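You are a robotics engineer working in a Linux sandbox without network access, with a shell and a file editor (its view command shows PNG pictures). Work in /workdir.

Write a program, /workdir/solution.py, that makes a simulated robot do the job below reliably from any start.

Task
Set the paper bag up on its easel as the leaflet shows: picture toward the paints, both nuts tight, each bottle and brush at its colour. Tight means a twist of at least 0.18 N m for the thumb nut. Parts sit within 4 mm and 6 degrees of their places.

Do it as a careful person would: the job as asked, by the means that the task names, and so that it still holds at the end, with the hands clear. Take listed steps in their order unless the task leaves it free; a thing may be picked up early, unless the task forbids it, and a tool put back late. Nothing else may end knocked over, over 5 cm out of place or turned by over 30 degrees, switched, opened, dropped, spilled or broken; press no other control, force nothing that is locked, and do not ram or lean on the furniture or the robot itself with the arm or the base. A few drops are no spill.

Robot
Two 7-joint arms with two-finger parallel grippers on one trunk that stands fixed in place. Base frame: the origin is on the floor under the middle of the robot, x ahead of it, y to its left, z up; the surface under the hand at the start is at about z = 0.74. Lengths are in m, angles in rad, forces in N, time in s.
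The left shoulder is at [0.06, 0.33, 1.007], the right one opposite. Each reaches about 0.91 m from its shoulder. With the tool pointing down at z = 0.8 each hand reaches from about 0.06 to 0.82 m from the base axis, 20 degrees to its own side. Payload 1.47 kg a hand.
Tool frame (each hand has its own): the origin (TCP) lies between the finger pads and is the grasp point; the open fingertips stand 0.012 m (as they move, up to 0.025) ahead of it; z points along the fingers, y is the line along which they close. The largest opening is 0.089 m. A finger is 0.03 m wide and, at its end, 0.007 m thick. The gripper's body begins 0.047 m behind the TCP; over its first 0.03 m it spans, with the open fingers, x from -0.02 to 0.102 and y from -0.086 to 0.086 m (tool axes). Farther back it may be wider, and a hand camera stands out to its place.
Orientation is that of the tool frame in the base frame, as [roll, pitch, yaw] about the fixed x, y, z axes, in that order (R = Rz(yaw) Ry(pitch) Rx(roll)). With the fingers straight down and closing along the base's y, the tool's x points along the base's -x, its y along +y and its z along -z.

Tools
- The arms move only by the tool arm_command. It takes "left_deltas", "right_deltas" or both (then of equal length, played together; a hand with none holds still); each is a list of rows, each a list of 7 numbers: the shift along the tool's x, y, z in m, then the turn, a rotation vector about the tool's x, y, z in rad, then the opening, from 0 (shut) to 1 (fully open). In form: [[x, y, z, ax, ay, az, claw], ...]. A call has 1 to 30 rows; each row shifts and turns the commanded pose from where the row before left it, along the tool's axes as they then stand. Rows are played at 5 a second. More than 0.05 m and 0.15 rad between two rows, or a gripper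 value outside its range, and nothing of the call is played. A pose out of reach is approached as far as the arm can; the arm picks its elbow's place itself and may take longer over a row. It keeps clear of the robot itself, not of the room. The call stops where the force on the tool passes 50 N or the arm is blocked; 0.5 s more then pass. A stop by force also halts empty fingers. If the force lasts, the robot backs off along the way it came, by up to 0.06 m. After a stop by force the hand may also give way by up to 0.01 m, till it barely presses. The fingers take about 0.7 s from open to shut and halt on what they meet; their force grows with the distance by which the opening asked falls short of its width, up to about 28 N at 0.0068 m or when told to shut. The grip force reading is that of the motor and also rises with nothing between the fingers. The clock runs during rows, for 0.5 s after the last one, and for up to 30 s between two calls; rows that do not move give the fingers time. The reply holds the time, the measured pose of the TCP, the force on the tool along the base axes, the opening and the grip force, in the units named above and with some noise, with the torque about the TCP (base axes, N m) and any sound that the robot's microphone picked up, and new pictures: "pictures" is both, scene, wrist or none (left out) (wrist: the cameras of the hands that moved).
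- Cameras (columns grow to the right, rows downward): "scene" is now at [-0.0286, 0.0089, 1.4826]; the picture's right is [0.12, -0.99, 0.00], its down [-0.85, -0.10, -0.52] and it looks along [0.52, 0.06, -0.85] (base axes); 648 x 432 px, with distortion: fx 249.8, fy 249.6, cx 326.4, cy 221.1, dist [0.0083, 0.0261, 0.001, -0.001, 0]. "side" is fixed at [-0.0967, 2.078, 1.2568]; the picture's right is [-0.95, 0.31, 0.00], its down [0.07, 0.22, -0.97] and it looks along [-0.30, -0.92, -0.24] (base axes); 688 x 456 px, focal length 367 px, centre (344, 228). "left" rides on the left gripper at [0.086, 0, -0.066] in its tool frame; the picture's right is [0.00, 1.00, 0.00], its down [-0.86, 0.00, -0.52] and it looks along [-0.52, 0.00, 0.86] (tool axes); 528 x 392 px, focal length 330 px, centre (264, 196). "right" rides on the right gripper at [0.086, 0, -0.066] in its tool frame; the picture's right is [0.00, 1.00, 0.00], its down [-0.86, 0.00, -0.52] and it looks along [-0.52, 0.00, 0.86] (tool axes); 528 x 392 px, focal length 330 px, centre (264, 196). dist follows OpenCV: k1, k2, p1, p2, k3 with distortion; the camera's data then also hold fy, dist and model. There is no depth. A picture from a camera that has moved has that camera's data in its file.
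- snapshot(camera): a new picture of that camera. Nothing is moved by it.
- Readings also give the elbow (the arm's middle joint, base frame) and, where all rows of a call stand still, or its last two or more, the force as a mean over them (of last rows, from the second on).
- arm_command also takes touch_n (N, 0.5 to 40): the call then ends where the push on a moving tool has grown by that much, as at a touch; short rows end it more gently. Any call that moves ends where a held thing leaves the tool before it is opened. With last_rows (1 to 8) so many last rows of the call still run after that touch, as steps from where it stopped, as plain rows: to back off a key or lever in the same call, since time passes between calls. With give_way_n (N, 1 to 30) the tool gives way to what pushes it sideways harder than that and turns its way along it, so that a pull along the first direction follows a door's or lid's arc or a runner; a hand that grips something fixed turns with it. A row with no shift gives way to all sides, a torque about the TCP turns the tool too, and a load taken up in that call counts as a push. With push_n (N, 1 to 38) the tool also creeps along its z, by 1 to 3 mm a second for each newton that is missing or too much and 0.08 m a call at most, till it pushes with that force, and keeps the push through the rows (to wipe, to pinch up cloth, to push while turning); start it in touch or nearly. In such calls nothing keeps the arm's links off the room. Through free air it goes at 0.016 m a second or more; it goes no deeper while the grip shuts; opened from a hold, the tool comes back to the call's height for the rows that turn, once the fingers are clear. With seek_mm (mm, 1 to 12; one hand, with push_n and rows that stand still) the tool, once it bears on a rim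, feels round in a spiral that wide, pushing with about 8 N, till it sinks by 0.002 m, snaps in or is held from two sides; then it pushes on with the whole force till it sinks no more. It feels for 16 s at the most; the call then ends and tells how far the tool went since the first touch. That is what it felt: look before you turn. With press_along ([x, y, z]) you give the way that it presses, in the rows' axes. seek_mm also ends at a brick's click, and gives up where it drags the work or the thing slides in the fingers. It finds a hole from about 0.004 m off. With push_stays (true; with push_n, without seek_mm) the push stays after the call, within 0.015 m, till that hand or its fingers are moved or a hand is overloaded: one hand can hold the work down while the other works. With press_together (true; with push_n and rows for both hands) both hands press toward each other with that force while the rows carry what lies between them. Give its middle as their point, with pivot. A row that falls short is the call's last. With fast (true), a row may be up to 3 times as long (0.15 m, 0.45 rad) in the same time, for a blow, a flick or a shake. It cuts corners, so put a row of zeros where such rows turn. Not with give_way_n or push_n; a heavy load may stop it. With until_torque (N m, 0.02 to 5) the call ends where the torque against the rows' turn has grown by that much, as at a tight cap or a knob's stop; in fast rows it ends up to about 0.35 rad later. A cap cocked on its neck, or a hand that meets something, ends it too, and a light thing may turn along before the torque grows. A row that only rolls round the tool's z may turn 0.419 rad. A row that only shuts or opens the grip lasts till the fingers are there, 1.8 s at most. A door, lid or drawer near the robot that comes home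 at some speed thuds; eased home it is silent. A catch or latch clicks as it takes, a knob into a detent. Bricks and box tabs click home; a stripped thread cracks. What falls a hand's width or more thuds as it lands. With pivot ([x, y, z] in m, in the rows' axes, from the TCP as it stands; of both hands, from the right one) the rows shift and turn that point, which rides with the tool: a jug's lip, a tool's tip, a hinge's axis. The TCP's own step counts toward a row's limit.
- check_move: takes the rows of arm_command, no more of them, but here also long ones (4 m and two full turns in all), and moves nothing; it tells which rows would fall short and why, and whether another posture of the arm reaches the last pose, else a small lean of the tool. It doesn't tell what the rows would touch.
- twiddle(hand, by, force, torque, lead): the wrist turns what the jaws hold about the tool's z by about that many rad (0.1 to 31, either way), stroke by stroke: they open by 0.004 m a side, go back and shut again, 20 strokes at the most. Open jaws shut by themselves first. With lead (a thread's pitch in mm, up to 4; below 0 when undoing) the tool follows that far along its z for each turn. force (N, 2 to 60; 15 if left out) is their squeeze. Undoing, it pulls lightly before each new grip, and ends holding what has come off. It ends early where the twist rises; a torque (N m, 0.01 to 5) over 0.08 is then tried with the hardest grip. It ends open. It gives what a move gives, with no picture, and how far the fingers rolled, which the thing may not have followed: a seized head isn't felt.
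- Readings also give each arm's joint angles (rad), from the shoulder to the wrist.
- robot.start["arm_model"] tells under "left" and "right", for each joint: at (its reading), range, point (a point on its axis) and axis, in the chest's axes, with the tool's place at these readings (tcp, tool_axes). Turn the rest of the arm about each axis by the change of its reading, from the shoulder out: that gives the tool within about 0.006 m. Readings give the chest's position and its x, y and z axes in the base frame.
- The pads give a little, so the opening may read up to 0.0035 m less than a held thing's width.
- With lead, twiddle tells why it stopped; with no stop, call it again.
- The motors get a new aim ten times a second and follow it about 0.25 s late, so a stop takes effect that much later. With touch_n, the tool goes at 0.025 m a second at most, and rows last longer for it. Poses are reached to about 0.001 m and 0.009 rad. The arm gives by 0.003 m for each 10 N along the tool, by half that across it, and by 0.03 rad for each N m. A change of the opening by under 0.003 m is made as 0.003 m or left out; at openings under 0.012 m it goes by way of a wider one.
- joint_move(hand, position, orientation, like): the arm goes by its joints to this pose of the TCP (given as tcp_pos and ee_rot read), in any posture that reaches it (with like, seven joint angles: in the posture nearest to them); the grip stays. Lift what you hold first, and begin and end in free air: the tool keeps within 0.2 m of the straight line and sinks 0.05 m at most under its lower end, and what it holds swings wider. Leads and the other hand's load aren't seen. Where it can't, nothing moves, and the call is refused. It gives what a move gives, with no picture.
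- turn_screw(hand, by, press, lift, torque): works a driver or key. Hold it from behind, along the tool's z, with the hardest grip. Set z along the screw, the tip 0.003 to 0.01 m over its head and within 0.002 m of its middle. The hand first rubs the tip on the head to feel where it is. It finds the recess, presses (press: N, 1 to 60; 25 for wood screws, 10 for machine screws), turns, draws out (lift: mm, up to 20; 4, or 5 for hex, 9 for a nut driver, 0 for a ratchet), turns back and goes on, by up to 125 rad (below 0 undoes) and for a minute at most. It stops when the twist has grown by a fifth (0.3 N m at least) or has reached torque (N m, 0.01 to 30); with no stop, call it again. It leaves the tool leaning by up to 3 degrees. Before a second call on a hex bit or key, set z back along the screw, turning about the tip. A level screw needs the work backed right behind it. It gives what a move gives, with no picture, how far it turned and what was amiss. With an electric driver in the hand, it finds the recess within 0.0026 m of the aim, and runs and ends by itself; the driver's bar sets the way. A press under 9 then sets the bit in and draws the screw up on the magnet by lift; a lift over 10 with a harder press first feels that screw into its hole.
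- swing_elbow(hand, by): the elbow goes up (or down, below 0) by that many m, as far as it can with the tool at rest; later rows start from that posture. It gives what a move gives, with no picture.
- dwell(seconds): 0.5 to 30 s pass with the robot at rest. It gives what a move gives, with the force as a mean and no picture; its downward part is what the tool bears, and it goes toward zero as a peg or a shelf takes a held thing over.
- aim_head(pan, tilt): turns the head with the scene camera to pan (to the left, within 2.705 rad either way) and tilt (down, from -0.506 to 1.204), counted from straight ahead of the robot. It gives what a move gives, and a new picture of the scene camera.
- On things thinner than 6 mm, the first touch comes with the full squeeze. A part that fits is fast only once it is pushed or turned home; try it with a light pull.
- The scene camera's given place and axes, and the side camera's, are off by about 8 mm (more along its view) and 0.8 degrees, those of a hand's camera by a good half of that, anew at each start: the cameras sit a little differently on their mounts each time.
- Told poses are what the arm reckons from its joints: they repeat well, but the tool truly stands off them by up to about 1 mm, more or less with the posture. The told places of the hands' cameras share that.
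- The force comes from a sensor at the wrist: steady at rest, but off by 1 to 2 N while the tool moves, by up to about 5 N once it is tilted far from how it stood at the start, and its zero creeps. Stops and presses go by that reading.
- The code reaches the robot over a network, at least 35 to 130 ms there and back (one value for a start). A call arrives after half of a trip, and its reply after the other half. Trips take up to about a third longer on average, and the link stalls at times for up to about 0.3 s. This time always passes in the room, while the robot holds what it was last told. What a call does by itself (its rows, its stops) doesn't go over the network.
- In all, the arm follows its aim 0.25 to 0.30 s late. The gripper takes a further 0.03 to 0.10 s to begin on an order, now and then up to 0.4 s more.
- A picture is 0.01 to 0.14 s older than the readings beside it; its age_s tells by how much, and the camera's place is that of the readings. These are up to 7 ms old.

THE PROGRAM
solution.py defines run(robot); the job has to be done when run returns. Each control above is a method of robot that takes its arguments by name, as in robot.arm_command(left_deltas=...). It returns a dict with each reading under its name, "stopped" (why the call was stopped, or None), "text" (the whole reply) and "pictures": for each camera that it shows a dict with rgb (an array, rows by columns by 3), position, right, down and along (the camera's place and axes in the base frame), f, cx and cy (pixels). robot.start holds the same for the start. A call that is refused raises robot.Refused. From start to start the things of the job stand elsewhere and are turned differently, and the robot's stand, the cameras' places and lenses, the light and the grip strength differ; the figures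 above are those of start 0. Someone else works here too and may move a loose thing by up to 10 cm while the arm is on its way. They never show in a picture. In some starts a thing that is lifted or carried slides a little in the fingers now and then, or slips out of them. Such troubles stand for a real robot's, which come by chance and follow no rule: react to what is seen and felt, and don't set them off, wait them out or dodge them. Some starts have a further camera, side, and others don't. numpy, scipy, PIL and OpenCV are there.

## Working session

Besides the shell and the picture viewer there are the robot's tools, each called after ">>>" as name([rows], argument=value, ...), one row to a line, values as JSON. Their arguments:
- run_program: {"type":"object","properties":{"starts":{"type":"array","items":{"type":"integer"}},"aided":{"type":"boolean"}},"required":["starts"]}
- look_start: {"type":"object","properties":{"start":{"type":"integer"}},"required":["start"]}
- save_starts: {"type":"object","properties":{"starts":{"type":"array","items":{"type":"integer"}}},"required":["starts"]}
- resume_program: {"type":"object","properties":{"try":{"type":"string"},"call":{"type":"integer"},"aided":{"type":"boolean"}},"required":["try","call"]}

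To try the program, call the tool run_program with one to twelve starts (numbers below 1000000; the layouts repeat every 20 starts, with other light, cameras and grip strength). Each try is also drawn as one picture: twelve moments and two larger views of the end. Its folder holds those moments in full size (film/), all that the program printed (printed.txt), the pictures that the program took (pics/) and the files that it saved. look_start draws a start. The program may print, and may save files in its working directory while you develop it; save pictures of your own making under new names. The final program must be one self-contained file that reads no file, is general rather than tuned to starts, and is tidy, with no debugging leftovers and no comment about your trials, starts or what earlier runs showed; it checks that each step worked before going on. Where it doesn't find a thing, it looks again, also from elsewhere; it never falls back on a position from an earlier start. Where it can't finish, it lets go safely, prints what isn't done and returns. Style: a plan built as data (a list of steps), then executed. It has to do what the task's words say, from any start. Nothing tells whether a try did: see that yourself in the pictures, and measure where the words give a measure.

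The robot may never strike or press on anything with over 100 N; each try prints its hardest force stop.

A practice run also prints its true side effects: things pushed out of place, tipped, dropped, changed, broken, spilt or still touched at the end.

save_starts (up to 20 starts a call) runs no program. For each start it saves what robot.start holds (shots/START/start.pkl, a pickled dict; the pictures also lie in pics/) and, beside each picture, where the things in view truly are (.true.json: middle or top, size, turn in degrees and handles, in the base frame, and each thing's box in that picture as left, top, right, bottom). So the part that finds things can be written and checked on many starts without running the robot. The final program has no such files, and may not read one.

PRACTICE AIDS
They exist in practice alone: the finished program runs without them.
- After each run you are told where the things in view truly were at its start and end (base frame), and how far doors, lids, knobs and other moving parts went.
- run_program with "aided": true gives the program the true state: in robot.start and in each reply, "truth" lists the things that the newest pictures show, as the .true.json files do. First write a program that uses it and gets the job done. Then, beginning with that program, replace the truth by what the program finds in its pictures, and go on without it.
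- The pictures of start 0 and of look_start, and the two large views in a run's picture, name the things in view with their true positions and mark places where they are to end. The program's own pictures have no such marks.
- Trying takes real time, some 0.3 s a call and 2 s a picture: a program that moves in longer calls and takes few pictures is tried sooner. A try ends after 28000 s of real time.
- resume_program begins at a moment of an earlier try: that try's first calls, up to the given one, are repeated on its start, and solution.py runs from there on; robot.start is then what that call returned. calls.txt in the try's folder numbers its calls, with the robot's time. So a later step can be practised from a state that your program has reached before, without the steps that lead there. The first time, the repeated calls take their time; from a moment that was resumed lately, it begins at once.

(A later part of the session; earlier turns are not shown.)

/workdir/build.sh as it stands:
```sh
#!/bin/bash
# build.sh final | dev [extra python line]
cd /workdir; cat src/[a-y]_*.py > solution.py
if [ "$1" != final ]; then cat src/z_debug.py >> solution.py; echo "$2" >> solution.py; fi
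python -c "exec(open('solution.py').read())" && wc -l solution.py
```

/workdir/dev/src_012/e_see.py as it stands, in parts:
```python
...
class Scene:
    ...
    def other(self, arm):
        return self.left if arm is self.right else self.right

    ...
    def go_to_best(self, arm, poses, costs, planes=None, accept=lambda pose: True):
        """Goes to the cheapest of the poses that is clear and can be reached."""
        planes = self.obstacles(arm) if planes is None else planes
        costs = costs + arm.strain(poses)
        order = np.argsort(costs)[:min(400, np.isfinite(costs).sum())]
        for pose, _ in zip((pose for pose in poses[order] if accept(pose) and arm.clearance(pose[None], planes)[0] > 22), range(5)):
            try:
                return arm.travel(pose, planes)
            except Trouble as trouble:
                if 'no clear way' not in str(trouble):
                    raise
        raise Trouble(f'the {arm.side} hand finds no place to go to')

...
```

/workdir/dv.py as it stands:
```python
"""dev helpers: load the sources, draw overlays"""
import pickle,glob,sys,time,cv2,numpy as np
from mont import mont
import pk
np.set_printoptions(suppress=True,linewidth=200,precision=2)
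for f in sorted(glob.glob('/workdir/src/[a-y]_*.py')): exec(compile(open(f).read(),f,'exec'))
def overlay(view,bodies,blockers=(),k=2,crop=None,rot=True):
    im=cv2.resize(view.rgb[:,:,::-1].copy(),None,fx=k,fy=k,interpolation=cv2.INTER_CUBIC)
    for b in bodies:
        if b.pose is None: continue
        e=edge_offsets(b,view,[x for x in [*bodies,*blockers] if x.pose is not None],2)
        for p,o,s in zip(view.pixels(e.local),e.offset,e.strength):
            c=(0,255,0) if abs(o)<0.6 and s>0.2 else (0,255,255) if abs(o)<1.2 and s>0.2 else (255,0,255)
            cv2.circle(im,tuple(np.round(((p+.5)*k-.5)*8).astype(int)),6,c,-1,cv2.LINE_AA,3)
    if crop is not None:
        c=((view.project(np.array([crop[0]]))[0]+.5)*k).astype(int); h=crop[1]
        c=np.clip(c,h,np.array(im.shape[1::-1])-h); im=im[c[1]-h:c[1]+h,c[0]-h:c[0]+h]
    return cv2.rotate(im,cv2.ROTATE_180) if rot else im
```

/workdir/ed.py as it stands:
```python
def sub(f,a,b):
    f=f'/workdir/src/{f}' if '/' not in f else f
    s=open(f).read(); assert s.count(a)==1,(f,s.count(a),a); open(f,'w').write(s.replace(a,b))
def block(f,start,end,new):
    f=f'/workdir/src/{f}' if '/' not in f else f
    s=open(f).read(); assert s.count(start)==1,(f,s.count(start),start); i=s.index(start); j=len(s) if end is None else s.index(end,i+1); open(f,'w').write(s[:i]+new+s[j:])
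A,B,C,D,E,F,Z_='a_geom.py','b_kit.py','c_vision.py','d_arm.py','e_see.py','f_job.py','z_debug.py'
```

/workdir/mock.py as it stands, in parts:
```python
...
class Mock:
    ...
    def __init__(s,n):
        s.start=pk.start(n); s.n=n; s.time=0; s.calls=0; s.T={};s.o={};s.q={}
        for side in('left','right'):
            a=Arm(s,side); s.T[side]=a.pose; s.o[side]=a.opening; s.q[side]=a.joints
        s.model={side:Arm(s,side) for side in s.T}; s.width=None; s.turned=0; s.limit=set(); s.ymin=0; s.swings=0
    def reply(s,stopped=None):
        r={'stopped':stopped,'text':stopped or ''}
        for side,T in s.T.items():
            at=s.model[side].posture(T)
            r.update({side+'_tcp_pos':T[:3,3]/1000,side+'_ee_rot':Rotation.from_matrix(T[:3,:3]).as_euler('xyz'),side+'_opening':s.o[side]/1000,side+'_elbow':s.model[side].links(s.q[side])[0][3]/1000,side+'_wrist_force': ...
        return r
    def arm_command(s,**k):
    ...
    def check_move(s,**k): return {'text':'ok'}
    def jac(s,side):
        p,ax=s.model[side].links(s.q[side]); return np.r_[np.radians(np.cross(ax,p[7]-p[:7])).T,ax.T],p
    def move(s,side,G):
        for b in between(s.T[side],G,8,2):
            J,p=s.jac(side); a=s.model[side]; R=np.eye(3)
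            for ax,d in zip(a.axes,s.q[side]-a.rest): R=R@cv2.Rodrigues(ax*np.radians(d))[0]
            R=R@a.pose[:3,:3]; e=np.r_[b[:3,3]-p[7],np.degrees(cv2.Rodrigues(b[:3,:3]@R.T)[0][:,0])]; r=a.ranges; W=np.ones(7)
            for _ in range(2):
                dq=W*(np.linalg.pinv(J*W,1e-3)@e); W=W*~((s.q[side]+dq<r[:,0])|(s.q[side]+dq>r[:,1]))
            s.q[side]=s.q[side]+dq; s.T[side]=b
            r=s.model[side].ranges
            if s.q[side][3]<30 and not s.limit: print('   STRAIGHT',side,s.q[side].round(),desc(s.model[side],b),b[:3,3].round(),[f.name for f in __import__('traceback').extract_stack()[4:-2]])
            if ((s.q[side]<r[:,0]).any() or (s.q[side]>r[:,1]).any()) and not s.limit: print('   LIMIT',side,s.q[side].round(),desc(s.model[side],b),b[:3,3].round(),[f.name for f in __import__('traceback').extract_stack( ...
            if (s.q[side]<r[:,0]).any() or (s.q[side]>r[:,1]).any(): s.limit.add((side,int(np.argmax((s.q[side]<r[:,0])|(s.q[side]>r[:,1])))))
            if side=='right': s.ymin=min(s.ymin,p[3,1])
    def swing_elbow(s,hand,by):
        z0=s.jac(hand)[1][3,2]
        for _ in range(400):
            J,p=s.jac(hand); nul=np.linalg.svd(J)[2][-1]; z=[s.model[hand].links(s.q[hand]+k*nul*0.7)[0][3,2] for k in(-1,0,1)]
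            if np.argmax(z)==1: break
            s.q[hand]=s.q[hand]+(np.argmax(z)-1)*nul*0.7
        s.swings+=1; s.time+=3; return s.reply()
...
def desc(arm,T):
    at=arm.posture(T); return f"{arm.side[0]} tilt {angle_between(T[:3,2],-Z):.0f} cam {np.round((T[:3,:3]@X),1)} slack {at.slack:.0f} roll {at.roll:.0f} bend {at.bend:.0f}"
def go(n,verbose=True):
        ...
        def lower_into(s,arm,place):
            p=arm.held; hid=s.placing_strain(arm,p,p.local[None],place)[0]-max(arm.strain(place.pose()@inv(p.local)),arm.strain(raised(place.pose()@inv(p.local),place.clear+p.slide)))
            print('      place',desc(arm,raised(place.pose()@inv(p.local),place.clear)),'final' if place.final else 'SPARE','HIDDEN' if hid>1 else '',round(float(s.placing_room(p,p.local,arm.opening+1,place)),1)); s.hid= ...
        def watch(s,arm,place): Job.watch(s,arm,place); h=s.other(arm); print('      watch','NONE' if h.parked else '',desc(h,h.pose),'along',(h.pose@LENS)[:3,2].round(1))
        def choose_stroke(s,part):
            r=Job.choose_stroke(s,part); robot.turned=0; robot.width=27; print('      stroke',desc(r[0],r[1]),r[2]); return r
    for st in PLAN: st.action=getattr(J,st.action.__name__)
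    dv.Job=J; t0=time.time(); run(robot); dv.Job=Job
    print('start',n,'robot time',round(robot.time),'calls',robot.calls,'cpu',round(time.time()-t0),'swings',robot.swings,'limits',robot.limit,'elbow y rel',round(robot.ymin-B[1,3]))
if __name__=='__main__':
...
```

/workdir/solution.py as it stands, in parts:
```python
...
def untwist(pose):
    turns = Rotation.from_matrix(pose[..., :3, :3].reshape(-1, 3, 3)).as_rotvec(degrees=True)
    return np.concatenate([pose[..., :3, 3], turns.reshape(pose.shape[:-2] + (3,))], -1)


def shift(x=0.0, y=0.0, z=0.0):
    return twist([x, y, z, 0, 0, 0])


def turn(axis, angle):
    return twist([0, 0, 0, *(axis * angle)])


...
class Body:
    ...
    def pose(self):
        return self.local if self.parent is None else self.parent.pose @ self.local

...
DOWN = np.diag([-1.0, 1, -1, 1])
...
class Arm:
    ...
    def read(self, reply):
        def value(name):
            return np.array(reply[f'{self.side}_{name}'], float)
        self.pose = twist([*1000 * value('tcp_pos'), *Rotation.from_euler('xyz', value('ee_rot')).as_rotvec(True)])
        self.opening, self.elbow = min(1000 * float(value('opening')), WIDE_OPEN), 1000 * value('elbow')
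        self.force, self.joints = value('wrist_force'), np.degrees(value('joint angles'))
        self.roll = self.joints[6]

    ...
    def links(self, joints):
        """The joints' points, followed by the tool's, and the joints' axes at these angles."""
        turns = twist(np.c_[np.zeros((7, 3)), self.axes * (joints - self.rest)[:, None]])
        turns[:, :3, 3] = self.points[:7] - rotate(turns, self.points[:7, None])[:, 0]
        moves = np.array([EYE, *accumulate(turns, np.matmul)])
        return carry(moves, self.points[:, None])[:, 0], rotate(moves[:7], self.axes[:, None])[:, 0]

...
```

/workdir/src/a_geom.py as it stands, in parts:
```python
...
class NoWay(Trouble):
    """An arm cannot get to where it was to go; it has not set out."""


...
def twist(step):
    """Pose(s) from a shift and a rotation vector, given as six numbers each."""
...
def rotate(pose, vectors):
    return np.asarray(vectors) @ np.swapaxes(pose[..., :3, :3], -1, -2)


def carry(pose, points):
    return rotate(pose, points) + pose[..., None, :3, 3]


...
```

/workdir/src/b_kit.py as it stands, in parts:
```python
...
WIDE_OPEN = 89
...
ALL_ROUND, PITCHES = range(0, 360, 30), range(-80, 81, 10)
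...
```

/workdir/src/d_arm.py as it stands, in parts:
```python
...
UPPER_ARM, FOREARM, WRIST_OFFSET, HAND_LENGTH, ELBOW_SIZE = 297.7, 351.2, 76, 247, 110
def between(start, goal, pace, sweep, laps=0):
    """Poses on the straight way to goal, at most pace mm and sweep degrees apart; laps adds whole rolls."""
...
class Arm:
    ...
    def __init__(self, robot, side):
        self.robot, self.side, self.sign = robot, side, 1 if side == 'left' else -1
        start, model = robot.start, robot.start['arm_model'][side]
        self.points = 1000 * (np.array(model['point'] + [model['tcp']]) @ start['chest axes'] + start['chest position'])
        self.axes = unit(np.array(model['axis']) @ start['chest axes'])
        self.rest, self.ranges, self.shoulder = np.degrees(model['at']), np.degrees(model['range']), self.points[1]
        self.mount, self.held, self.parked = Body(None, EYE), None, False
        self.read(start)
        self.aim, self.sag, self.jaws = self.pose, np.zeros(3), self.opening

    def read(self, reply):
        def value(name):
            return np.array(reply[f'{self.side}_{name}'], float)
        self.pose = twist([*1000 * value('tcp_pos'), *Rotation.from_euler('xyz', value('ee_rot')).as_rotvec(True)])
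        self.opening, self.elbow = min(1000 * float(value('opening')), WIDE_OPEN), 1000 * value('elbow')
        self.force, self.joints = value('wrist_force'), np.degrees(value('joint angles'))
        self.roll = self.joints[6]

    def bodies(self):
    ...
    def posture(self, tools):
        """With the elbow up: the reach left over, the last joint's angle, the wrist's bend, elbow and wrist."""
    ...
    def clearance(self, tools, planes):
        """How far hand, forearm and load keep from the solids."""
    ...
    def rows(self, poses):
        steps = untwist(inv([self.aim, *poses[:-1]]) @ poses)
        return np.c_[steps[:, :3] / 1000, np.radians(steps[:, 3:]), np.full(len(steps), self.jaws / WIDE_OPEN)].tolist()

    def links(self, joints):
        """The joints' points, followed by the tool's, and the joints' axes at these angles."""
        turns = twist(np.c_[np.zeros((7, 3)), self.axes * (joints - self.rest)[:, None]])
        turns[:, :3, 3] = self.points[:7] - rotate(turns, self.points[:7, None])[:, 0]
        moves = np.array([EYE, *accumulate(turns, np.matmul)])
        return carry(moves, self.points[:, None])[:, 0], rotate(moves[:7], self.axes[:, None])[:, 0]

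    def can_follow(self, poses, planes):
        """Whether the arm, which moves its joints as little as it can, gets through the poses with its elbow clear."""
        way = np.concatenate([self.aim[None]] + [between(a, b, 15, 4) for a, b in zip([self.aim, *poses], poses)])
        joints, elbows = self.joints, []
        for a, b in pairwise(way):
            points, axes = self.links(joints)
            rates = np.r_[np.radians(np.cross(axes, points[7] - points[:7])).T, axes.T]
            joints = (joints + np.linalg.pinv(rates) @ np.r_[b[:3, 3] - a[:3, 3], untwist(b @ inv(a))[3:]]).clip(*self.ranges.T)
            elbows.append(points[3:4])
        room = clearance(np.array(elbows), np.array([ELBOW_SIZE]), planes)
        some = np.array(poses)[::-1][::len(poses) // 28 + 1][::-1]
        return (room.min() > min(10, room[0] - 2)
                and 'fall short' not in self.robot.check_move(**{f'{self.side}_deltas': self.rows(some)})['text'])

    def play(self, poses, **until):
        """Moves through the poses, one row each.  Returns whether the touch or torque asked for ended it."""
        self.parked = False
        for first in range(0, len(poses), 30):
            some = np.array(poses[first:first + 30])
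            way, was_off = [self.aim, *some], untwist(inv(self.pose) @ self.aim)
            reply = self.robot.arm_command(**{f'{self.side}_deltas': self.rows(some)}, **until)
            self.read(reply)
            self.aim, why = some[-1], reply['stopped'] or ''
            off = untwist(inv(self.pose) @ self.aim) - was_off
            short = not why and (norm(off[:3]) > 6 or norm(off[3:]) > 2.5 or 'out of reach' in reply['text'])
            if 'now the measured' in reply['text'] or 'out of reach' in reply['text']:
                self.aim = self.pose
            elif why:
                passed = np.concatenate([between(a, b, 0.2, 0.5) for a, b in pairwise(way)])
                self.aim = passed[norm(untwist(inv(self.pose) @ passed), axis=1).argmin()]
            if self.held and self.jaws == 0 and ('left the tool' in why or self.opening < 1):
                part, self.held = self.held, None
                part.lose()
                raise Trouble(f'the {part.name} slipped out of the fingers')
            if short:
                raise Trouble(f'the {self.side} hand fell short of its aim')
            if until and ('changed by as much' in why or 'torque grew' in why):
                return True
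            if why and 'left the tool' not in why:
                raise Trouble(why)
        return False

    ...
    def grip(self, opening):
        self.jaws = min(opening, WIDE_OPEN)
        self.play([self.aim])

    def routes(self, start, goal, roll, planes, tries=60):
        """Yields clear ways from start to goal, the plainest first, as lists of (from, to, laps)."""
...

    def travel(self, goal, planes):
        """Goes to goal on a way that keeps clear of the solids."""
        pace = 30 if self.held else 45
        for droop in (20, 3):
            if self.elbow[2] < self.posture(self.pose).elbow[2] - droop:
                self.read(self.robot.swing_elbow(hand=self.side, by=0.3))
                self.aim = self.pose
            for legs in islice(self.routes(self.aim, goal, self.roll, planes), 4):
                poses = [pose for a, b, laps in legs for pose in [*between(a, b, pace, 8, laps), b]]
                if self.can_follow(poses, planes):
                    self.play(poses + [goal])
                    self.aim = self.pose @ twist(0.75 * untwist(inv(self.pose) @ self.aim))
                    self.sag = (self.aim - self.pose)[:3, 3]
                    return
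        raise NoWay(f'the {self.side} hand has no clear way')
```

```bash
cd /workdir; cat > dev/x_joint.py <<'E'

np.set_printoptions(suppress=True, linewidth=200, precision=1)
def run(robot):
    job = Job(robot); arm = job.left
    def solve(q, j2, goal):
        q = q.copy()
        for k in range(200):
            p, ax = arm.links(q); R = np.eye(3)
            for a, d in zip(arm.axes, q - arm.rest): R = R @ cv2.Rodrigues(a * np.radians(d))[0]
            R = R @ R0
            J = np.r_[np.radians(np.cross(ax, p[7] - p[:7])).T, ax.T, np.eye(7)[2:3]]
            e = np.r_[goal[:3, 3] - p[7], np.degrees(cv2.Rodrigues(goal[:3, :3] @ R.T)[0][:, 0]), j2 - q[2]]
            d = np.linalg.pinv(J, 1e-4) @ e; q += d * min(1, 3 / abs(d).max())
        return q
    R0 = arm.pose[:3, :3]; t = [0]
    def jm(goal, q):
        try:
            rep = robot.joint_move(hand='left', position=(goal[:3, 3] / 1000).tolist(), orientation=Rotation.from_matrix(goal[:3, :3]).as_euler('xyz').tolist(), like=np.radians(q).tolist())
        except robot.Refused as e: print('REFUSED', q, e); return
        arm.read(rep); arm.aim = goal
        print('like', q, 'got', arm.joints, 'off', untwist(inv(arm.pose) @ goal), 'dt', round(rep['time'] - t[0], 1), rep['stopped'], [l[:200] for l in rep['text'].split('\n') if not l.startswith(('time', 'left_', 'right_', 'chest', 'head'))]); t[0] = rep['time']
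        rep = robot.arm_command(left_deltas=[[0, 0, 0, 0, 0, 0, 1]] * 2); arm.read(rep); t[0] = rep['time']
        print('   still', arm.joints, untwist(inv(arm.pose) @ goal))
    here = arm.pose
    for j2 in (0, 30, -60, 0): jm(here, solve(arm.joints, j2, here))
    park = shift(330, 410, 1120) @ turn(Z, -60) @ DOWN
    jm(park, solve(arm.joints, 0, park))
    for j2 in (-45, 45, 0): jm(park, solve(arm.joints, j2, park))
    q = arm.joints.copy(); q[0] += -180 if q[0] > 0 else 180; q[1] *= -1; q[2] = 170
    jm(park, solve(q, 170, park))
    q = arm.joints.copy(); q[0] += -180 if q[0] > 0 else 180; q[1] *= -1; q[2] = 0
    if abs(arm.joints[2]) > 90: jm(park, solve(q, 0, park))
    far = shift(600, 100, 1050) @ turn(Z, 90) @ turn(Y, -30) @ DOWN
    jm(far, solve(arm.joints, 0, far))
    q = arm.joints.copy(); q[6] = 150 if q[6] < 0 else -150
    g2 = far @ turn(Z, -(q[6] - arm.joints[6])); jm(g2, solve(q, 0, g2))
    jm(park, solve(arm.joints, 0, park))
E
cat src/[a-y]_*.py dev/x_joint.py > solution.py
```

```text
(no output)
```

>>> run_program(starts=[12], aided=true)

```text
start 12: the program ran to its end; ended at 49 s after 23 calls; force stops 0; side effects: none; picture: runs/014_start12/film.png
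truly, at the start (base frame, m): grooved upright middle [0.443, 0.371, 0.859], turned -90.0 degrees; grooved upright middle [0.443, 0.281, 0.859], turned -90.0 degrees; half painted gift bag middle [0.55, 0.326, 0.86], turned -90.0 degrees; slotted bar middle [0.353, 0.326, 0.754], turned -90.0 degrees; barn red craft bottle middle [0.404, -0.254, 0.799], turned -122.0 degrees; pine craft bottle middle [0.407, -0.14, 0.799], turned 61.0 degrees; black mop brush middle [0.548, -0.269, 0.828], turned -90.0 degrees; blue mop brush middle [0.548, -0.189, 0.828], turned -90.0 degrees; thumb nut middle [0.298, -0.117, 0.756], turned 68.0 degrees; thumb nut middle [0.3, -0.305, 0.756], turned 106.0 degrees; easel base middle [0.478, 0.046, 0.764], turned -90.0 degrees; easel work board middle [0.458, 0.046, 0.755], turned -90.0 degrees; bag easel leaflet middle [0.824, -0.047, 0.873], turned -102.0 degrees
truly, at the end (base frame, m): grooved upright middle [0.443, 0.371, 0.859], turned -90.0 degrees; grooved upright middle [0.443, 0.281, 0.859], turned -90.0 degrees; half painted gift bag middle [0.55, 0.326, 0.86], turned -90.0 degrees; slotted bar middle [0.353, 0.326, 0.754], turned -90.0 degrees; barn red craft bottle middle [0.404, -0.254, 0.799], turned -122.0 degrees; pine craft bottle middle [0.407, -0.14, 0.799], turned 61.0 degrees; black mop brush middle [0.548, -0.269, 0.828], turned -90.0 degrees; blue mop brush middle [0.548, -0.189, 0.828], turned -90.0 degrees; thumb nut middle [0.298, -0.117, 0.756], turned 68.0 degrees; thumb nut middle [0.3, -0.305, 0.756], turned 106.0 degrees; easel base middle [0.478, 0.046, 0.764], turned -90.0 degrees; easel work board middle [0.458, 0.046, 0.755], turned -90.0 degrees; bag easel leaflet middle [0.824, -0.047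, 0.873], turned -102.0 degrees
7  113.7   10.8   87.9 -157.9] off [ 0.   0.4  0.   0.1  0.1 -0.1] dt 1.6 None []
   still [  -3.   -24.2   27.6  113.7   10.8   87.9 -157.9] [ 0.   0.3  0.   0.1  0.2 -0.1]
like [ 121.6  -48.2  -58.9  111.   -38.3   98.4 -108.6] got [ 115.4  -47.1  -50.6  111.1  -35.1  100.7 -112. ] off [ 0.1  0.2  0.1 -0.2 -0.1 -0.2] dt 3.2 None []
   still [ 115.2  -47.1  -50.5  111.2  -35.   100.6 -112. ] [ 0.   0.2  0.1 -0.3 -0.  -0.1]
like [  32.9  -20.6   -0.   113.8   -0.    86.8 -147.1] got [  33.3  -20.5   -0.3  113.7   -0.2   86.9 -147. ] off [ 0.6  0.3 -0.1  0.1  0.  -0.1] dt 2.4 None []
   still [  33.4  -20.6   -0.4  113.7   -0.2   86.9 -147. ] [ 0.5  0.2  0.4  0.1  0.1 -0.1]
like [ -16.5  -36.7   -0.   124.    -0.    92.6 -256.5] got [ -64.6  -10.8   39.6  100.6 -173.1  -87.9  -85.7] off [-0.3  0.4 -0.3 -0.1  0.   0.1] dt 4.7 None []
   still [ -64.6  -10.8   39.6  100.6 -173.1  -87.9  -85.7] [-0.1  0.  -0.4 -0.1  0.   0.1]
like [  39.2  -12.4  -45.   100.7 -188.7  -88.1  -64.9] got [  99.7   14.2 -129.6  100.6 -169.2  -88.7  -90.9] off [-0.2 -0.   0.5 -0.1 -0.1  0.1] dt 4.4 None []
   still [  99.6   14.2 -129.5  100.6 -169.2  -88.7  -90.9] [-0.3 -0.1  0.5 -0.1 -0.1  0.1]
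like [ -72.1  -12.3   45.   100.6 -171.3  -88.1  -88.1] got [ -68.   -11.6   42.2  100.7 -172.4  -88.   -86.7] off [ 0.   0.1 -0.4 -0.  -0.1 -0. ] dt 4.3 None []
   still [ -68.   -11.5   42.1  100.7 -172.4  -88.   -86.7] [ 0.1  0.  -0.4 -0.  -0.1 -0. ]
like [ -16.4   -7.9    0.   100.4 -180.   -87.4  -76.5] got [ -52.7   -9.4   30.4  100.6 -175.3  -87.6  -82.8] off [-0.1 -0.1 -0.6 -0.  -0.  -0. ] dt 1.1 None []
   still [ -52.8   -9.5   30.5  100.6 -175.3  -87.6  -82.8] [-0.1  0.  -0.5 -0.  -0.1 -0. ]
REFUSED [ 175.2    8.   170.   100.4 -181.4  -87.4  -74.7] it found no way there; nothing moved
like [  29.9   57.6    5.3   21.5 -211.3 -108.5   88.7] got [ 46.5  43.4 -27.5  47.   -8.9 105.6 -67.7] off [-0.7  0.1  0.3  0.  -0.1 -0.1] dt 6.0 None []
   still [ 46.5  43.3 -27.4  47.   -8.9 105.6 -67.7] [-0.   0.1  0.1  0.2 -0.2 -0. ]
like [ 34.1  41.3   0.   46.6 -25.9 108.1 157.1] got [ 35.6  41.8  -3.   46.  -24.2 108.2 156.5] off [ 0.7  0.3  0.   0.  -0.2  0.1] dt 5.2 None []
   still [ 35.5  41.7  -3.   46.1 -24.2 108.1 156.4] [ 0.3  0.1 -0.2  0.  -0.2  0. ]
like [-16.5 -36.7  -0.  124.   -0.   92.6 103.5] got [-17.4 -36.9   0.4 124.2   0.4  92.6 102.9] off [-0.4  0.7 -0.4  0.1  0.2 -0. ] dt 2.4 None []
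   still [-17.4 -36.8   0.5 124.1   0.4  92.6 103. ] [-0.2  0.2 -0.1  0.   0.1 -0. ]
```

View /workdir/runs/014_start12/film.png

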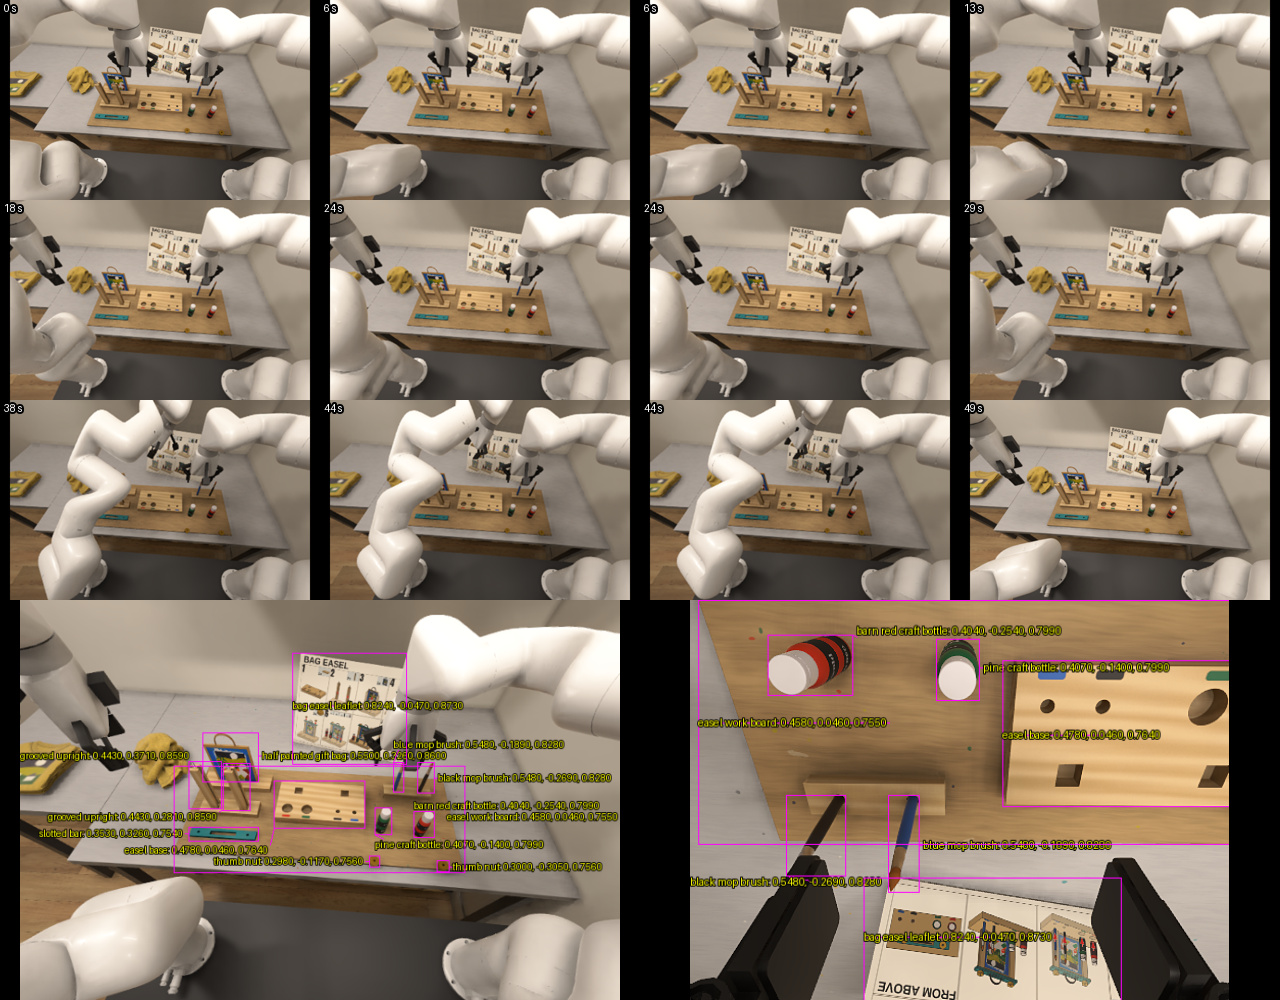

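```bash
cd /workdir; head -c 900 runs/014_start12/printed.txt; ls runs/014_start12/film; cat runs/014_start12/calls.txt | tr '\n' ';'
```

```text
solution.py:1653: RuntimeWarning: overflow encountered in scalar divide
  d = np.linalg.pinv(J, 1e-4) @ e; q += d * min(1, 3 / abs(d).max())
solution.py:1653: RuntimeWarning: divide by zero encountered in scalar divide
  d = np.linalg.pinv(J, 1e-4) @ e; q += d * min(1, 3 / abs(d).max())
like [  32.9  -20.6    0.   113.8   -0.    86.8 -147.1] got [  33.4  -20.9   -0.4  114.1   -0.2   86.5 -147. ] off [ 0.2  0.2  0.1 -0.1  0.3 -0.1] dt 2.2 None []
   still [  33.5  -20.9   -0.5  114.1   -0.3   86.5 -146.9] [ 0.2  0.   0.3 -0.1  0.3 -0.1]
like [  -6.5  -24.8   30.   113.5   12.1   88.4 -159.2] got [  -3.1  -24.2   27.7  113.7   10.8   87.9 -157.9] off [ 0.   0.4  0.   0.1  0.1 -0.1] dt 1.6 None []
   still [  -3.   -24.2   27.6  113.7   10.8   87.9 -157.9] [ 0.   0.3  0.   0.1  0.2 -0.1]
like [ 121.6  -48.2  -58.9  111.   -38.3   98.4 -108.6] got [ 115.4  -47.1  -50.6  111.1  -35.1  100.7 -00_0s.png
01_6s.png
02_6s.png
03_13s.png
04_18s.png
05_24s.png
06_24s.png
07_29s.png
08_38s.png
09_44s.png
10_44s.png
11_49s.png
1 2.2 s joint_move;2 3.2 s arm_command;3 4.8 s joint_move;4 5.8 s arm_command;5 9.0 s joint_move;6 10.2 s arm_command;7 12.6 s joint_move;8 13.6 s arm_command;9 18.3 s joint_move;10 19.3 s arm_command;11 23.7 s joint_move;12 24.7 s arm_command;13 29.0 s joint_move;14 30.0 s arm_command;15 31.1 s joint_move;16 32.2 s arm_command;17 38.2 s joint_move;18 39.2 s arm_command;19 44.4 s joint_move;20 45.5 s arm_command;21 47.9 s joint_move;22 48.9 s arm_command;
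```

```bash
cd /workdir; cp -r src dev/src_014; python - <<'E'
from ed import *
sub(D,"""        self.read(start)
        self.aim, self.sag""","""        self.read(start)
        self.home = self.pose
        self.aim, self.sag""")
sub(D,"""        self.force, self.joints = value('wrist_force'), np.degrees(value('joint angles'))
        self.roll = self.joints[6]
""","""        self.force, self.joints = value('wrist_force'), np.degrees(value('joint angles'))
        self.roll = self.joints[6]
""")
block(D,"    def links(self, joints):","    def play(self",'''    def links(self, joints):
        """The joints' points and axes, and the tool's pose, at these angles."""
        turns = twist(np.c_[np.zeros((7, 3)), self.axes * (joints - self.rest)[:, None]])
        turns[:, :3, 3] = self.points - rotate(turns, self.points[:, None])[:, 0]
        moves = np.array(list(accumulate(turns, np.matmul)))
        return carry(moves, self.points[:, None])[:, 0], rotate(moves, self.axes[:, None])[:, 0], moves[6] @ self.home

    def nudge(self, joints, goal, free=1):
        """The least move of the free joints that brings the tool to a pose nearby."""
        points, axes, tool = self.links(joints)
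        rates = np.r_[np.radians(np.cross(axes, tool[:3, 3] - points)).T, axes.T] * free
        move = np.linalg.pinv(rates) @ np.r_[(goal - tool)[:3, 3], untwist(goal @ inv(tool))[3:]]
        return joints + move * 15 / max(abs(move).max(), 15)

    def untwisted(self, joints):
        """The joints that hold the tool in the same pose with the elbow up and the upper arm not twisted."""
        tool = self.links(joints)[2]
        ahead = self.posture(tool).wrist - self.shoulder
        joints = np.r_[-self.sign * np.degrees(np.arctan2(ahead[1], ahead[0])), 0, 0, joints[3:]]
        for _ in range(16):
            joints = self.nudge(joints, tool, np.arange(7) != 2)
        return joints

    def untwist(self, planes):
        """Brings the elbow up and the upper arm's twist back, which builds up as the arm moves."""
        like = self.untwisted(self.joints)
        tools = np.array([self.links(joints)[2] for joints in np.linspace(self.joints, like, 7)])
        tools = self.aim @ inv(tools[0]) @ tools
        room, strayed = self.clearance(tools, planes), norm(untwist(inv(self.aim) @ tools), axis=1)
        if room.min() > min(12, room[0] - 2) and strayed.max() < 45 and strayed[-1] < 1 and self.allows(like):
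            with suppress(self.robot.Refused):
                return self.read(self.robot.joint_move(
                    hand=self.side, position=(self.aim[:3, 3] / 1000).tolist(), like=np.radians(like).tolist(),
                    orientation=Rotation.from_matrix(self.aim[:3, :3]).as_euler('xyz').tolist()))
        self.read(self.robot.swing_elbow(hand=self.side, by=0.3))
        self.aim = self.pose

    def allows(self, joints):
        return ((joints > self.ranges[:, 0]) & (joints < self.ranges[:, 1])).all()

    def stretches(self, poses, planes):
        """Cuts a way where the arm has to be untwisted.  Gives nothing if a joint or the elbow would not get through."""
        joints, pieces, elbows = self.joints, [[]], []
        for a, b in pairwise([self.aim, *poses]):
            if abs(joints[2]) > 55 and len(pieces[-1]) > 2:
                joints = self.untwisted(joints)
                pieces.append([])
            for pose in between(a, b, 15, 4):
                joints = self.nudge(joints, pose)
            if not self.allows(0.98 * joints):
                return []
            pieces[-1].append(b)
            elbows.append(self.links(joints)[0][3:4])
        room = clearance(np.array(elbows), np.array([ELBOW_SIZE]), planes)
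        return pieces if room.min() > min(10, room[0] - 2) else []

    def reaches(self, poses):
        some = np.array(poses)[::-1][::len(poses) // 28 + 1][::-1]
        return 'fall short' not in self.robot.check_move(**{f'{self.side}_deltas': self.rows(some)})['text']

''')
sub(D,"np.array(model['point'] + [model['tcp']])","np.array(model['point'])")
block(D,"    def travel(self",None,'''    def travel(self, goal, planes):
        """Goes to goal on a way that keeps clear of the solids."""
        pace = 30 if self.held else 45
        for twisted in (30, 8):
            if abs(self.joints[2]) > twisted:
                self.untwist(planes)
            for legs in islice(self.routes(self.aim, goal, self.roll, planes), 4):
                pieces = self.stretches([pose for a, b, laps in legs for pose in [*between(a, b, pace, 8, laps), b]] + [goal], planes)
                if pieces and self.reaches(pieces[0]):
                    return self.follow(pieces, planes)
        raise NoWay(f'the {self.side} hand has no clear way')

    def follow(self, pieces, planes):
        self.play(pieces[0])
        for piece in pieces[1:]:
            self.untwist(planes)
            if not self.reaches(piece):
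                raise NoWay(f'the {self.side} hand cannot go on')
            self.play(piece)
        self.aim = self.pose @ twist(0.75 * untwist(inv(self.pose) @ self.aim))
        self.sag = (self.aim - self.pose)[:3, 3]

''')
sub(A,'"""An arm cannot get to where it was to go; it has not set out."""','"""An arm cannot get to where it was to go; it stands in free air."""')
s=open('src/d_arm.py').read().replace('def untwist(self','def unwind(self').replace('self.untwist(','self.unwind(').replace('untwisted','unwound'); open('src/d_arm.py','w').write(s)
s=open('mock.py').read()
s=s.replace("p,ax=s.model[side].links(s.q[side]); return","p,ax,T=s.model[side].links(s.q[side]); p=np.r_[p,T[None,:3,3]]; return")
s=s.replace("    def swing_elbow(s,hand,by):\n","    def joint_move(s,hand,position,orientation,like):\n        s.q[hand]=np.degrees(like); s.time+=2.5; s.jm+=1; return s.reply()\n    def swing_elbow(s,hand,by):\n").replace("s.swings=0","s.swings=0; s.jm=0; s.j2=0").replace("'swings',robot.swings","'swings',robot.swings,'jm',robot.jm,'j2',round(robot.j2)").replace("s.T[side]=b\n","s.T[side]=b; s.j2=max(s.j2,abs(s.q[side][2]))\n").replace("for _ in range(400):","for _ in range(25):")
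open('mock.py','w').write(s)
E
(python mock.py 1 3 5 11 > v/m1.txt 2>&1 &  python mock.py 1 12 16 17 > v/m2.txt 2>&1; wait); cat v/m1.txt v/m2.txt | grep -E "===|start|Trying|Not done|LIMIT|STRAIGHT|NONE|Error|line" | uniq | cut -c1-220
```

```text
=== start 3 [0.53 0.05]
start 3 robot time 857 calls 347 cpu 26 swings 1 jm 10 j2 59 limits set() elbow y rel -510
=== start 5 [0.58 0.05]
start 5 robot time 825 calls 334 cpu 17 swings 1 jm 8 j2 62 limits set() elbow y rel -487
=== start 11 [ 0.48 -0.05]
      watch NONE l tilt 0 cam [0. 1. 0.] slack 215 roll 49 bend 90 along [ 0.  -0.5 -0.9]
start 11 robot time 826 calls 332 cpu 19 swings 2 jm 13 j2 63 limits set() elbow y rel -395
=== start 12 [0.48 0.05]
start 12 robot time 814 calls 327 cpu 22 swings 0 jm 16 j2 67 limits set() elbow y rel -519
=== start 16 [ 0.53 -0.  ]
start 16 robot time 853 calls 335 cpu 18 swings 4 jm 15 j2 104 limits set() elbow y rel -525
=== start 17 [0.48 0.05]
Trying to screw on the right nut: the left hand finds no place to go to
Trying to stand the red bottle: the left hand finds no place to go to
Not done: screw on the right nut.
start 17 robot time 657 calls 269 cpu 42 swings 0 jm 11 j2 59 limits set() elbow y rel -531
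```

```bash
cd /workdir; cat > t19.py <<'E'
import mock
from mock import *
A=dv.Arm; tr=A.travel; st=A.stretches; al=A.allows
log=[]
def stretches(s,poses,planes):
    r=st(s,poses,planes); log.append('ok' if r else ('limit %s'%s.bad.round() if s.bad is not None else 'elbow')); s.bad=None; return r
def allows(s,j):
    r=al(s,j); s.bad=None if r else j; return r
def travel(s,goal,planes):
    log.clear()
    try: tr(s,goal,planes)
    except NoWay:
        print('   NOWAY',s.joints.round(),desc(s,s.aim),s.aim[:3,3].round(),'->',desc(s,goal),goal[:3,3].round(),'room',s.clearance(np.array([s.aim,goal]),planes).round(),log[:3],[f.name for f in __import__('traceback').extract_stack()[3:-1]]); raise
A.travel=travel; A.stretches=stretches; A.allows=allows
for n in sys.argv[1:]: go(int(n),1)
E
(python t19.py 17 > v/m1.txt 2>&1 &  python t19.py 11 > v/m2.txt 2>&1; wait); grep -B6 -m3 NOWAY v/m1.txt | cut -c1-420; echo; grep -B2 -A1 -m6 NOWAY v/m2.txt | cut -c1-420
```

```text
      watch  r tilt 36 cam [-0.9  0.1 -0.5] slack 241 roll -111 bend 38 along [ 0.9  0.2 -0.4]
      stroke l tilt 0 cam [-0.3  1.   0. ] slack 168 roll 130 bend 67 180
  right nut: pick l tilt 30 cam [-0.9 -0.  -0.5] slack 145 roll -68 bend 44 at [ 4. -0. 13.] w 27 back [ -0.   0. -55.] 11s
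      place l tilt 60 cam [-0.  -0.5  0.9] slack 213 roll -113 bend 58 final  1.0
      watch  r tilt 18 cam [-1.  -0.  -0.3] slack 209 roll -141 bend 61 along [ 0.8 -0.  -0.7]
      stroke r tilt 0 cam [-1.   0.3  0. ] slack 128 roll -131 bend 70 180
   NOWAY [  14.    3.    0.  121.   71.   63. -116.] l tilt 60 cam [ 0.  -0.5  0.9] slack 223 roll -114 bend 63 [ 513.   38. 1016.] -> l tilt 0 cam [-0. -1.  0.] slack 215 roll -131 bend 90 [ 300.  540. 1120.] room [15. 60.] [] ['tighten', 'park', 'go_to_best']
   NOWAY [  14.    3.    0.  121.   71.   63. -116.] l tilt 60 cam [ 0.  -0.5  0.9] slack 223 roll -114 bend 63 [ 513.   38. 1016.] -> l tilt 0 cam [ 0.5 -0.9  0. ] slack 215 roll -101 bend 90 [ 300.  540. 1120.] room [15. 60.] [] ['tighten', 'park', 'go_to_best']
   NOWAY [  14.    3.    0.  121.   71.   63. -116.] l tilt 60 cam [ 0.  -0.5  0.9] slack 223 roll -114 bend 63 [ 513.   38. 1016.] -> l tilt 0 cam [-0. -1.  0.] slack 223 roll -117 bend 91 [ 330.  470. 1120.] room [15. 60.] [] ['tighten', 'park', 'go_to_best']

      watch  r tilt 36 cam [-0.8  0.5 -0.3] slack 322 roll -106 bend 39 along [ 0.8 -0.  -0.5]
  left nut: pick r tilt 10 cam [ 0.9 -0.5 -0.2] slack 442 roll 21 bend 37 at [ 0. -0.  7.] w 27 back [  0.   0. -55.] 5s
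   NOWAY [ 40.  24.   0.  75.   0.  81. -50.] l tilt 0 cam [ 0. -1. -0.] slack 66 roll -50 bend 81 [ 513.  -54. 1029.] -> l tilt 0 cam [ 1. -0.  0.] slack 215 roll -41 bend 90 [ 300.  540. 1120.] room [15. 60.] [] ['tighten', 'install', 'pick', 'pick', 'park', 'go_to_best']
      place r tilt 10 cam [ 0.5 -0.9 -0.2] slack 96 roll 91 bend 75 final  0.6
```

```bash
cd /workdir; python - <<'E'
from ed import *
block(E,"    def park(self, arm):","    def move(self",'''    def park(self, arm):
        """Takes the arm out of the way, and the other one first if that hems it in."""
        try:
            self.stand_aside(arm)
        except NoWay:
            self.stand_aside(self.other(arm))
            self.stand_aside(arm)

    def stand_aside(self, arm):
        if not arm.parked:
            poses = np.array([shift(x, arm.sign * y, 1120) @ turn(Z, yaw) @ DOWN
                              for x, y in ((330, 410), (330, 470), (300, 540)) for yaw in ALL_ROUND])
            self.go_to_best(arm, poses, abs(arm.posture(poses).roll - arm.roll) / 60 - abs(poses[:, 1, 3]) / 100)
            if not arm.held and arm.jaws < WIDE_OPEN:
                arm.grip(WIDE_OPEN)
            arm.parked = True

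''')
E
(python mock.py 1 0 1 2 4 6 7 8 > v/m1.txt 2>&1 &  python mock.py 1 9 10 13 14 15 17 18 19 > v/m2.txt 2>&1; wait); cat v/m1.txt v/m2.txt | grep -E "start|Trying|Not done|LIMIT|STRAIGHT|NONE|Error|line|SPARE" | grep -v === | uniq | cut -c1-220; cat t8.py; python t8.py 011_start0 011_start3 011_start18 2>&1 | cut -c1-200
```

```text
start 0 robot time 840 calls 332 cpu 30 swings 2 jm 12 j2 58 limits set() elbow y rel -535
      watch NONE l tilt 0 cam [-0.9  0.5  0. ] slack 215 roll 109 bend 90 along [ 0.4 -0.3 -0.9]
start 1 robot time 847 calls 331 cpu 19 swings 5 jm 9 j2 105 limits set() elbow y rel -295
      watch NONE l tilt 0 cam [-0.9  0.5 -0. ] slack 215 roll 109 bend 90 along [ 0.4 -0.3 -0.9]
   LIMIT left [ 179.  -27. -114.  114.  -48.   47.  -59.] l tilt 18 cam [-0.8 -0.5 -0.1] slack 206 roll -81 bend 36 [ 380. -138.  908.] ['park', 'stand_aside', 'go_to_best', 'travel', 'follow', 'play']
start 2 robot time 847 calls 330 cpu 17 swings 4 jm 15 j2 175 limits {('left', 0)} elbow y rel -383
      watch NONE l tilt 0 cam [-0.9  0.5  0. ] slack 215 roll 109 bend 90 along [ 0.4 -0.3 -0.9]
start 4 robot time 847 calls 332 cpu 17 swings 5 jm 16 j2 96 limits set() elbow y rel -318
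start 6 robot time 845 calls 333 cpu 18 swings 1 jm 14 j2 61 limits set() elbow y rel -415
start 7 robot time 922 calls 429 cpu 19 swings 0 jm 13 j2 61 limits set() elbow y rel -329
start 8 robot time 884 calls 360 cpu 19 swings 2 jm 13 j2 59 limits set() elbow y rel -450
      watch NONE l tilt 0 cam [0.9 0.5 0. ] slack 214 roll -11 bend 90 along [-0.4 -0.3 -0.9]
start 9 robot time 804 calls 325 cpu 23 swings 6 jm 7 j2 96 limits set() elbow y rel -346
start 10 robot time 818 calls 329 cpu 16 swings 1 jm 12 j2 57 limits set() elbow y rel -510
start 13 robot time 828 calls 330 cpu 15 swings 1 jm 9 j2 68 limits set() elbow y rel -457
start 14 robot time 828 calls 330 cpu 16 swings 1 jm 14 j2 62 limits set() elbow y rel -539
      watch NONE l tilt 0 cam [-0.9  0.5  0. ] slack 215 roll 109 bend 90 along [ 0.4 -0.3 -0.9]
start 15 robot time 847 calls 352 cpu 20 swings 0 jm 11 j2 67 limits set() elbow y rel -282
start 17 robot time 812 calls 328 cpu 22 swings 0 jm 11 j2 59 limits set() elbow y rel -531
start 18 robot time 831 calls 335 cpu 18 swings 4 jm 11 j2 102 limits set() elbow y rel -537
start 19 robot time 853 calls 332 cpu 14 swings 1 jm 16 j2 62 limits set() elbow y rel -473
"""offline take_stock on logged surveys"""
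from lg import *
def truthof(L):
    th={}
    for e in L.photos.values():
        for t in e[6] or []: th[(t['name'],tuple(t['centre']))]=t
    return list(th.values())
W={'upright':'upright','bag':'gift bag','bar':'slotted','nut':'thumb nut','red bottle':'red craft','green bottle':'pine craft','black brush':'black mop','blue brush':'blue mop'}
def err(p,truth):
    if p.local is None: return f'{p.name} MISSING'
    key=[w for k,w in W.items() if p.name.endswith(k)][0]; t=min([t for t in truth if key in t['name']],key=lambda t:norm(np.array(t['centre'])*1000-p.middle))
    e=p.middle-np.array(t['centre'])*1000; dt=angle_between(p.pose[:3,2],Z)-min(t['tilt'],180-t['tilt'])
    return f"{p.name} {e.round(1)} tilt {t['tilt']}{dt:+.0f}" if norm(e)>1.6 or abs(dt)>2.5 else ''
def stock(run):
    L=Log(run); e=L.vis[0]; part,views=L.at(e); j=L.job; j.views={'all':views}; j.find=lambda *a:None; j.board.put(j.base.pose)
    t=time.process_time(); j.take_stock(); truth=truthof(L)
    print(run,f'{time.process_time()-t:.0f}s',untwist(inv(j.base.pose)@j.board.pose)[[0,1,5]],[x for x in (err(p,truth) for p in j.parts.values()) if x],flush=True); return L,j,views
if __name__=='__main__':
    for r in sys.argv[1:]: stock(r)
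011_start0 46s [ 0.33 -0.12  0.17] ['right upright [ 0.5 -0.7  2.1] tilt 0+0', 'left upright [ 0.7 -0.7  2. ] tilt 0+0', 'bag [ 0.7 -1.1  2.1] tilt 1-0', 'bar [ 0.9 -0.2  2. ] tilt 0+0', 'left nut [0.
011_start3 42s [-0.07 -0.13  0.21] ['bar [1.2 1.1 0.4] tilt 0+0']
011_start18 46s [ 0.13  0.13 -0.02] []
```

```bash
cd /workdir; python - <<'E'
from ed import *
block(D,"    def unwound(self, joints):","    def reaches(self",'''    def allows(self, joints):
        return ((joints > 0.98 * self.ranges[:, 0]) & (joints < 0.98 * self.ranges[:, 1])).all()

    def unwound(self, joints, planes):
        """The joints for the same pose with the elbow up and the upper arm untwisted, if the way to them is clear."""
        tool = self.links(joints)[2]
        ahead = self.posture(tool).wrist - self.shoulder
        like = np.r_[-self.sign * np.degrees(np.arctan2(ahead[1], ahead[0])), 0, 0, joints[3:]]
        for _ in range(16):
            like = self.nudge(like, tool, np.arange(7) != 2)
        tools = np.array([self.links(each)[2] for each in np.linspace(joints, like, 7)])
        room, strayed = self.clearance(tools, planes), norm(untwist(inv(tool) @ tools), axis=1)
        if room.min() > min(12, room[0] - 2) and strayed.max() < 50 and strayed[-1] < 1 and self.allows(like):
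            return like
        return None

    def unwind(self, planes):
        """Takes back the twist that the upper arm gathers as the arm moves about."""
        like = self.unwound(self.joints, planes)
        if like is not None:
            with suppress(self.robot.Refused):
                return self.read(self.robot.joint_move(
                    hand=self.side, position=(self.aim[:3, 3] / 1000).tolist(), like=np.radians(like).tolist(),
                    orientation=Rotation.from_matrix(self.aim[:3, :3]).as_euler('xyz').tolist()))
        self.read(self.robot.swing_elbow(hand=self.side, by=0.3))
        self.aim = self.pose

    def stretches(self, poses, planes):
        """Cuts a way where the arm has to unwind.  Gives nothing if a joint or the elbow would not get through."""
        joints, pieces, elbows = self.joints, [[]], []
        for a, b in pairwise([self.aim, *poses]):
            like = self.unwound(joints, planes) if abs(joints[2]) > 45 and len(pieces[-1]) > 2 else None
            if like is not None:
                joints = like
                pieces.append([])
            for pose in between(a, b, 15, 4):
                joints = self.nudge(joints, pose)
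            if not self.allows(joints) and self.allows(self.joints) or abs(joints[2]) > max(80, abs(self.joints[2]) + 20):
                return []
            pieces[-1].append(b)
            elbows.append(self.links(joints)[0][3:4])
        room = clearance(np.array(elbows), np.array([ELBOW_SIZE]), planes)
        return pieces if room.min() > min(10, room[0] - 2) else []

''')
E
sed -i 's/print(.      watch.,/print(f"      watch {arm.held.name}",/' mock.py
(python mock.py 1 1 2 4 15 > v/m1.txt 2>&1 &  python mock.py 1 9 16 18 11 > v/m2.txt 2>&1; wait); cat v/m1.txt v/m2.txt | grep -E "start|Trying|Not done|LIMIT|STRAIGHT|NONE|Error|line|SPARE" | grep -v === | uniq | cut -c1-220
```

```text
      watch black brush NONE l tilt 0 cam [-0.9  0.5  0. ] slack 215 roll 109 bend 90 along [ 0.4 -0.3 -0.9]
start 1 robot time 835 calls 330 cpu 21 swings 1 jm 10 j2 49 limits set() elbow y rel -288
      watch black brush NONE l tilt 0 cam [-0.9  0.5  0. ] slack 215 roll 109 bend 90 along [ 0.4 -0.3 -0.9]
start 2 robot time 836 calls 331 cpu 18 swings 0 jm 16 j2 50 limits set() elbow y rel -383
      watch black brush NONE l tilt 0 cam [-0.9  0.5 -0. ] slack 215 roll 109 bend 90 along [ 0.4 -0.3 -0.9]
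start 4 robot time 819 calls 329 cpu 17 swings 1 jm 10 j2 57 limits set() elbow y rel -303
      watch black brush NONE l tilt 0 cam [-0.9  0.5  0. ] slack 215 roll 109 bend 90 along [ 0.4 -0.3 -0.9]
start 15 robot time 852 calls 356 cpu 18 swings 1 jm 10 j2 51 limits set() elbow y rel -282
      watch black brush NONE l tilt 0 cam [-0.5  0.9 -0. ] slack 214 roll 79 bend 90 along [ 0.3 -0.4 -0.9]
start 9 robot time 805 calls 325 cpu 20 swings 1 jm 11 j2 55 limits set() elbow y rel -344
start 16 robot time 845 calls 334 cpu 18 swings 2 jm 15 j2 51 limits set() elbow y rel -537
start 18 robot time 818 calls 332 cpu 17 swings 0 jm 11 j2 60 limits set() elbow y rel -526
      watch black brush NONE l tilt 0 cam [-0.  1.  0.] slack 215 roll 49 bend 90 along [ 0.  -0.5 -0.9]
start 11 robot time 818 calls 331 cpu 16 swings 0 jm 13 j2 48 limits set() elbow y rel -395
```

```bash
cd /workdir; python - <<'E'
from ed import *
sub(E,"min(400, np.isfinite","min(1200, np.isfinite")
E
python mock.py 1 2 | grep -E "start|Trying|Not done|LIMIT|NONE|Error|line|brush" | cut -c1-200; ./build.sh dev "ATTEMPTS = 3"
```

```text
=== start 2 [ 0.53 -0.1 ]
  black brush: pick r tilt 10 cam [-0.5  0.9 -0.2] slack 196 roll -119 bend 43 at [ 1. -2. 90.] w 11.4 back [  0.   0. -73.] 14s
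      watch black brush  l tilt 72 cam [-0.9 -0.2  0.5] slack 275 roll 152 bend 65 along [ 0.4 -0.7 -0.5]
  blue brush: pick r tilt 10 cam [0.5 0.9 0.2] slack 196 roll -73 bend 45 at [ 1.  2. 90.] w 11.4 back [  0.   0. -73.] 16s
      watch blue brush  l tilt 18 cam [-0.8 -0.5 -0.2] slack 200 roll -82 bend 36 along [ 0.7  0.1 -0.7]
start 2 robot time 853 calls 333 cpu 16 swings 0 jm 18 j2 50 limits set() elbow y rel -383
1802 solution.py
```

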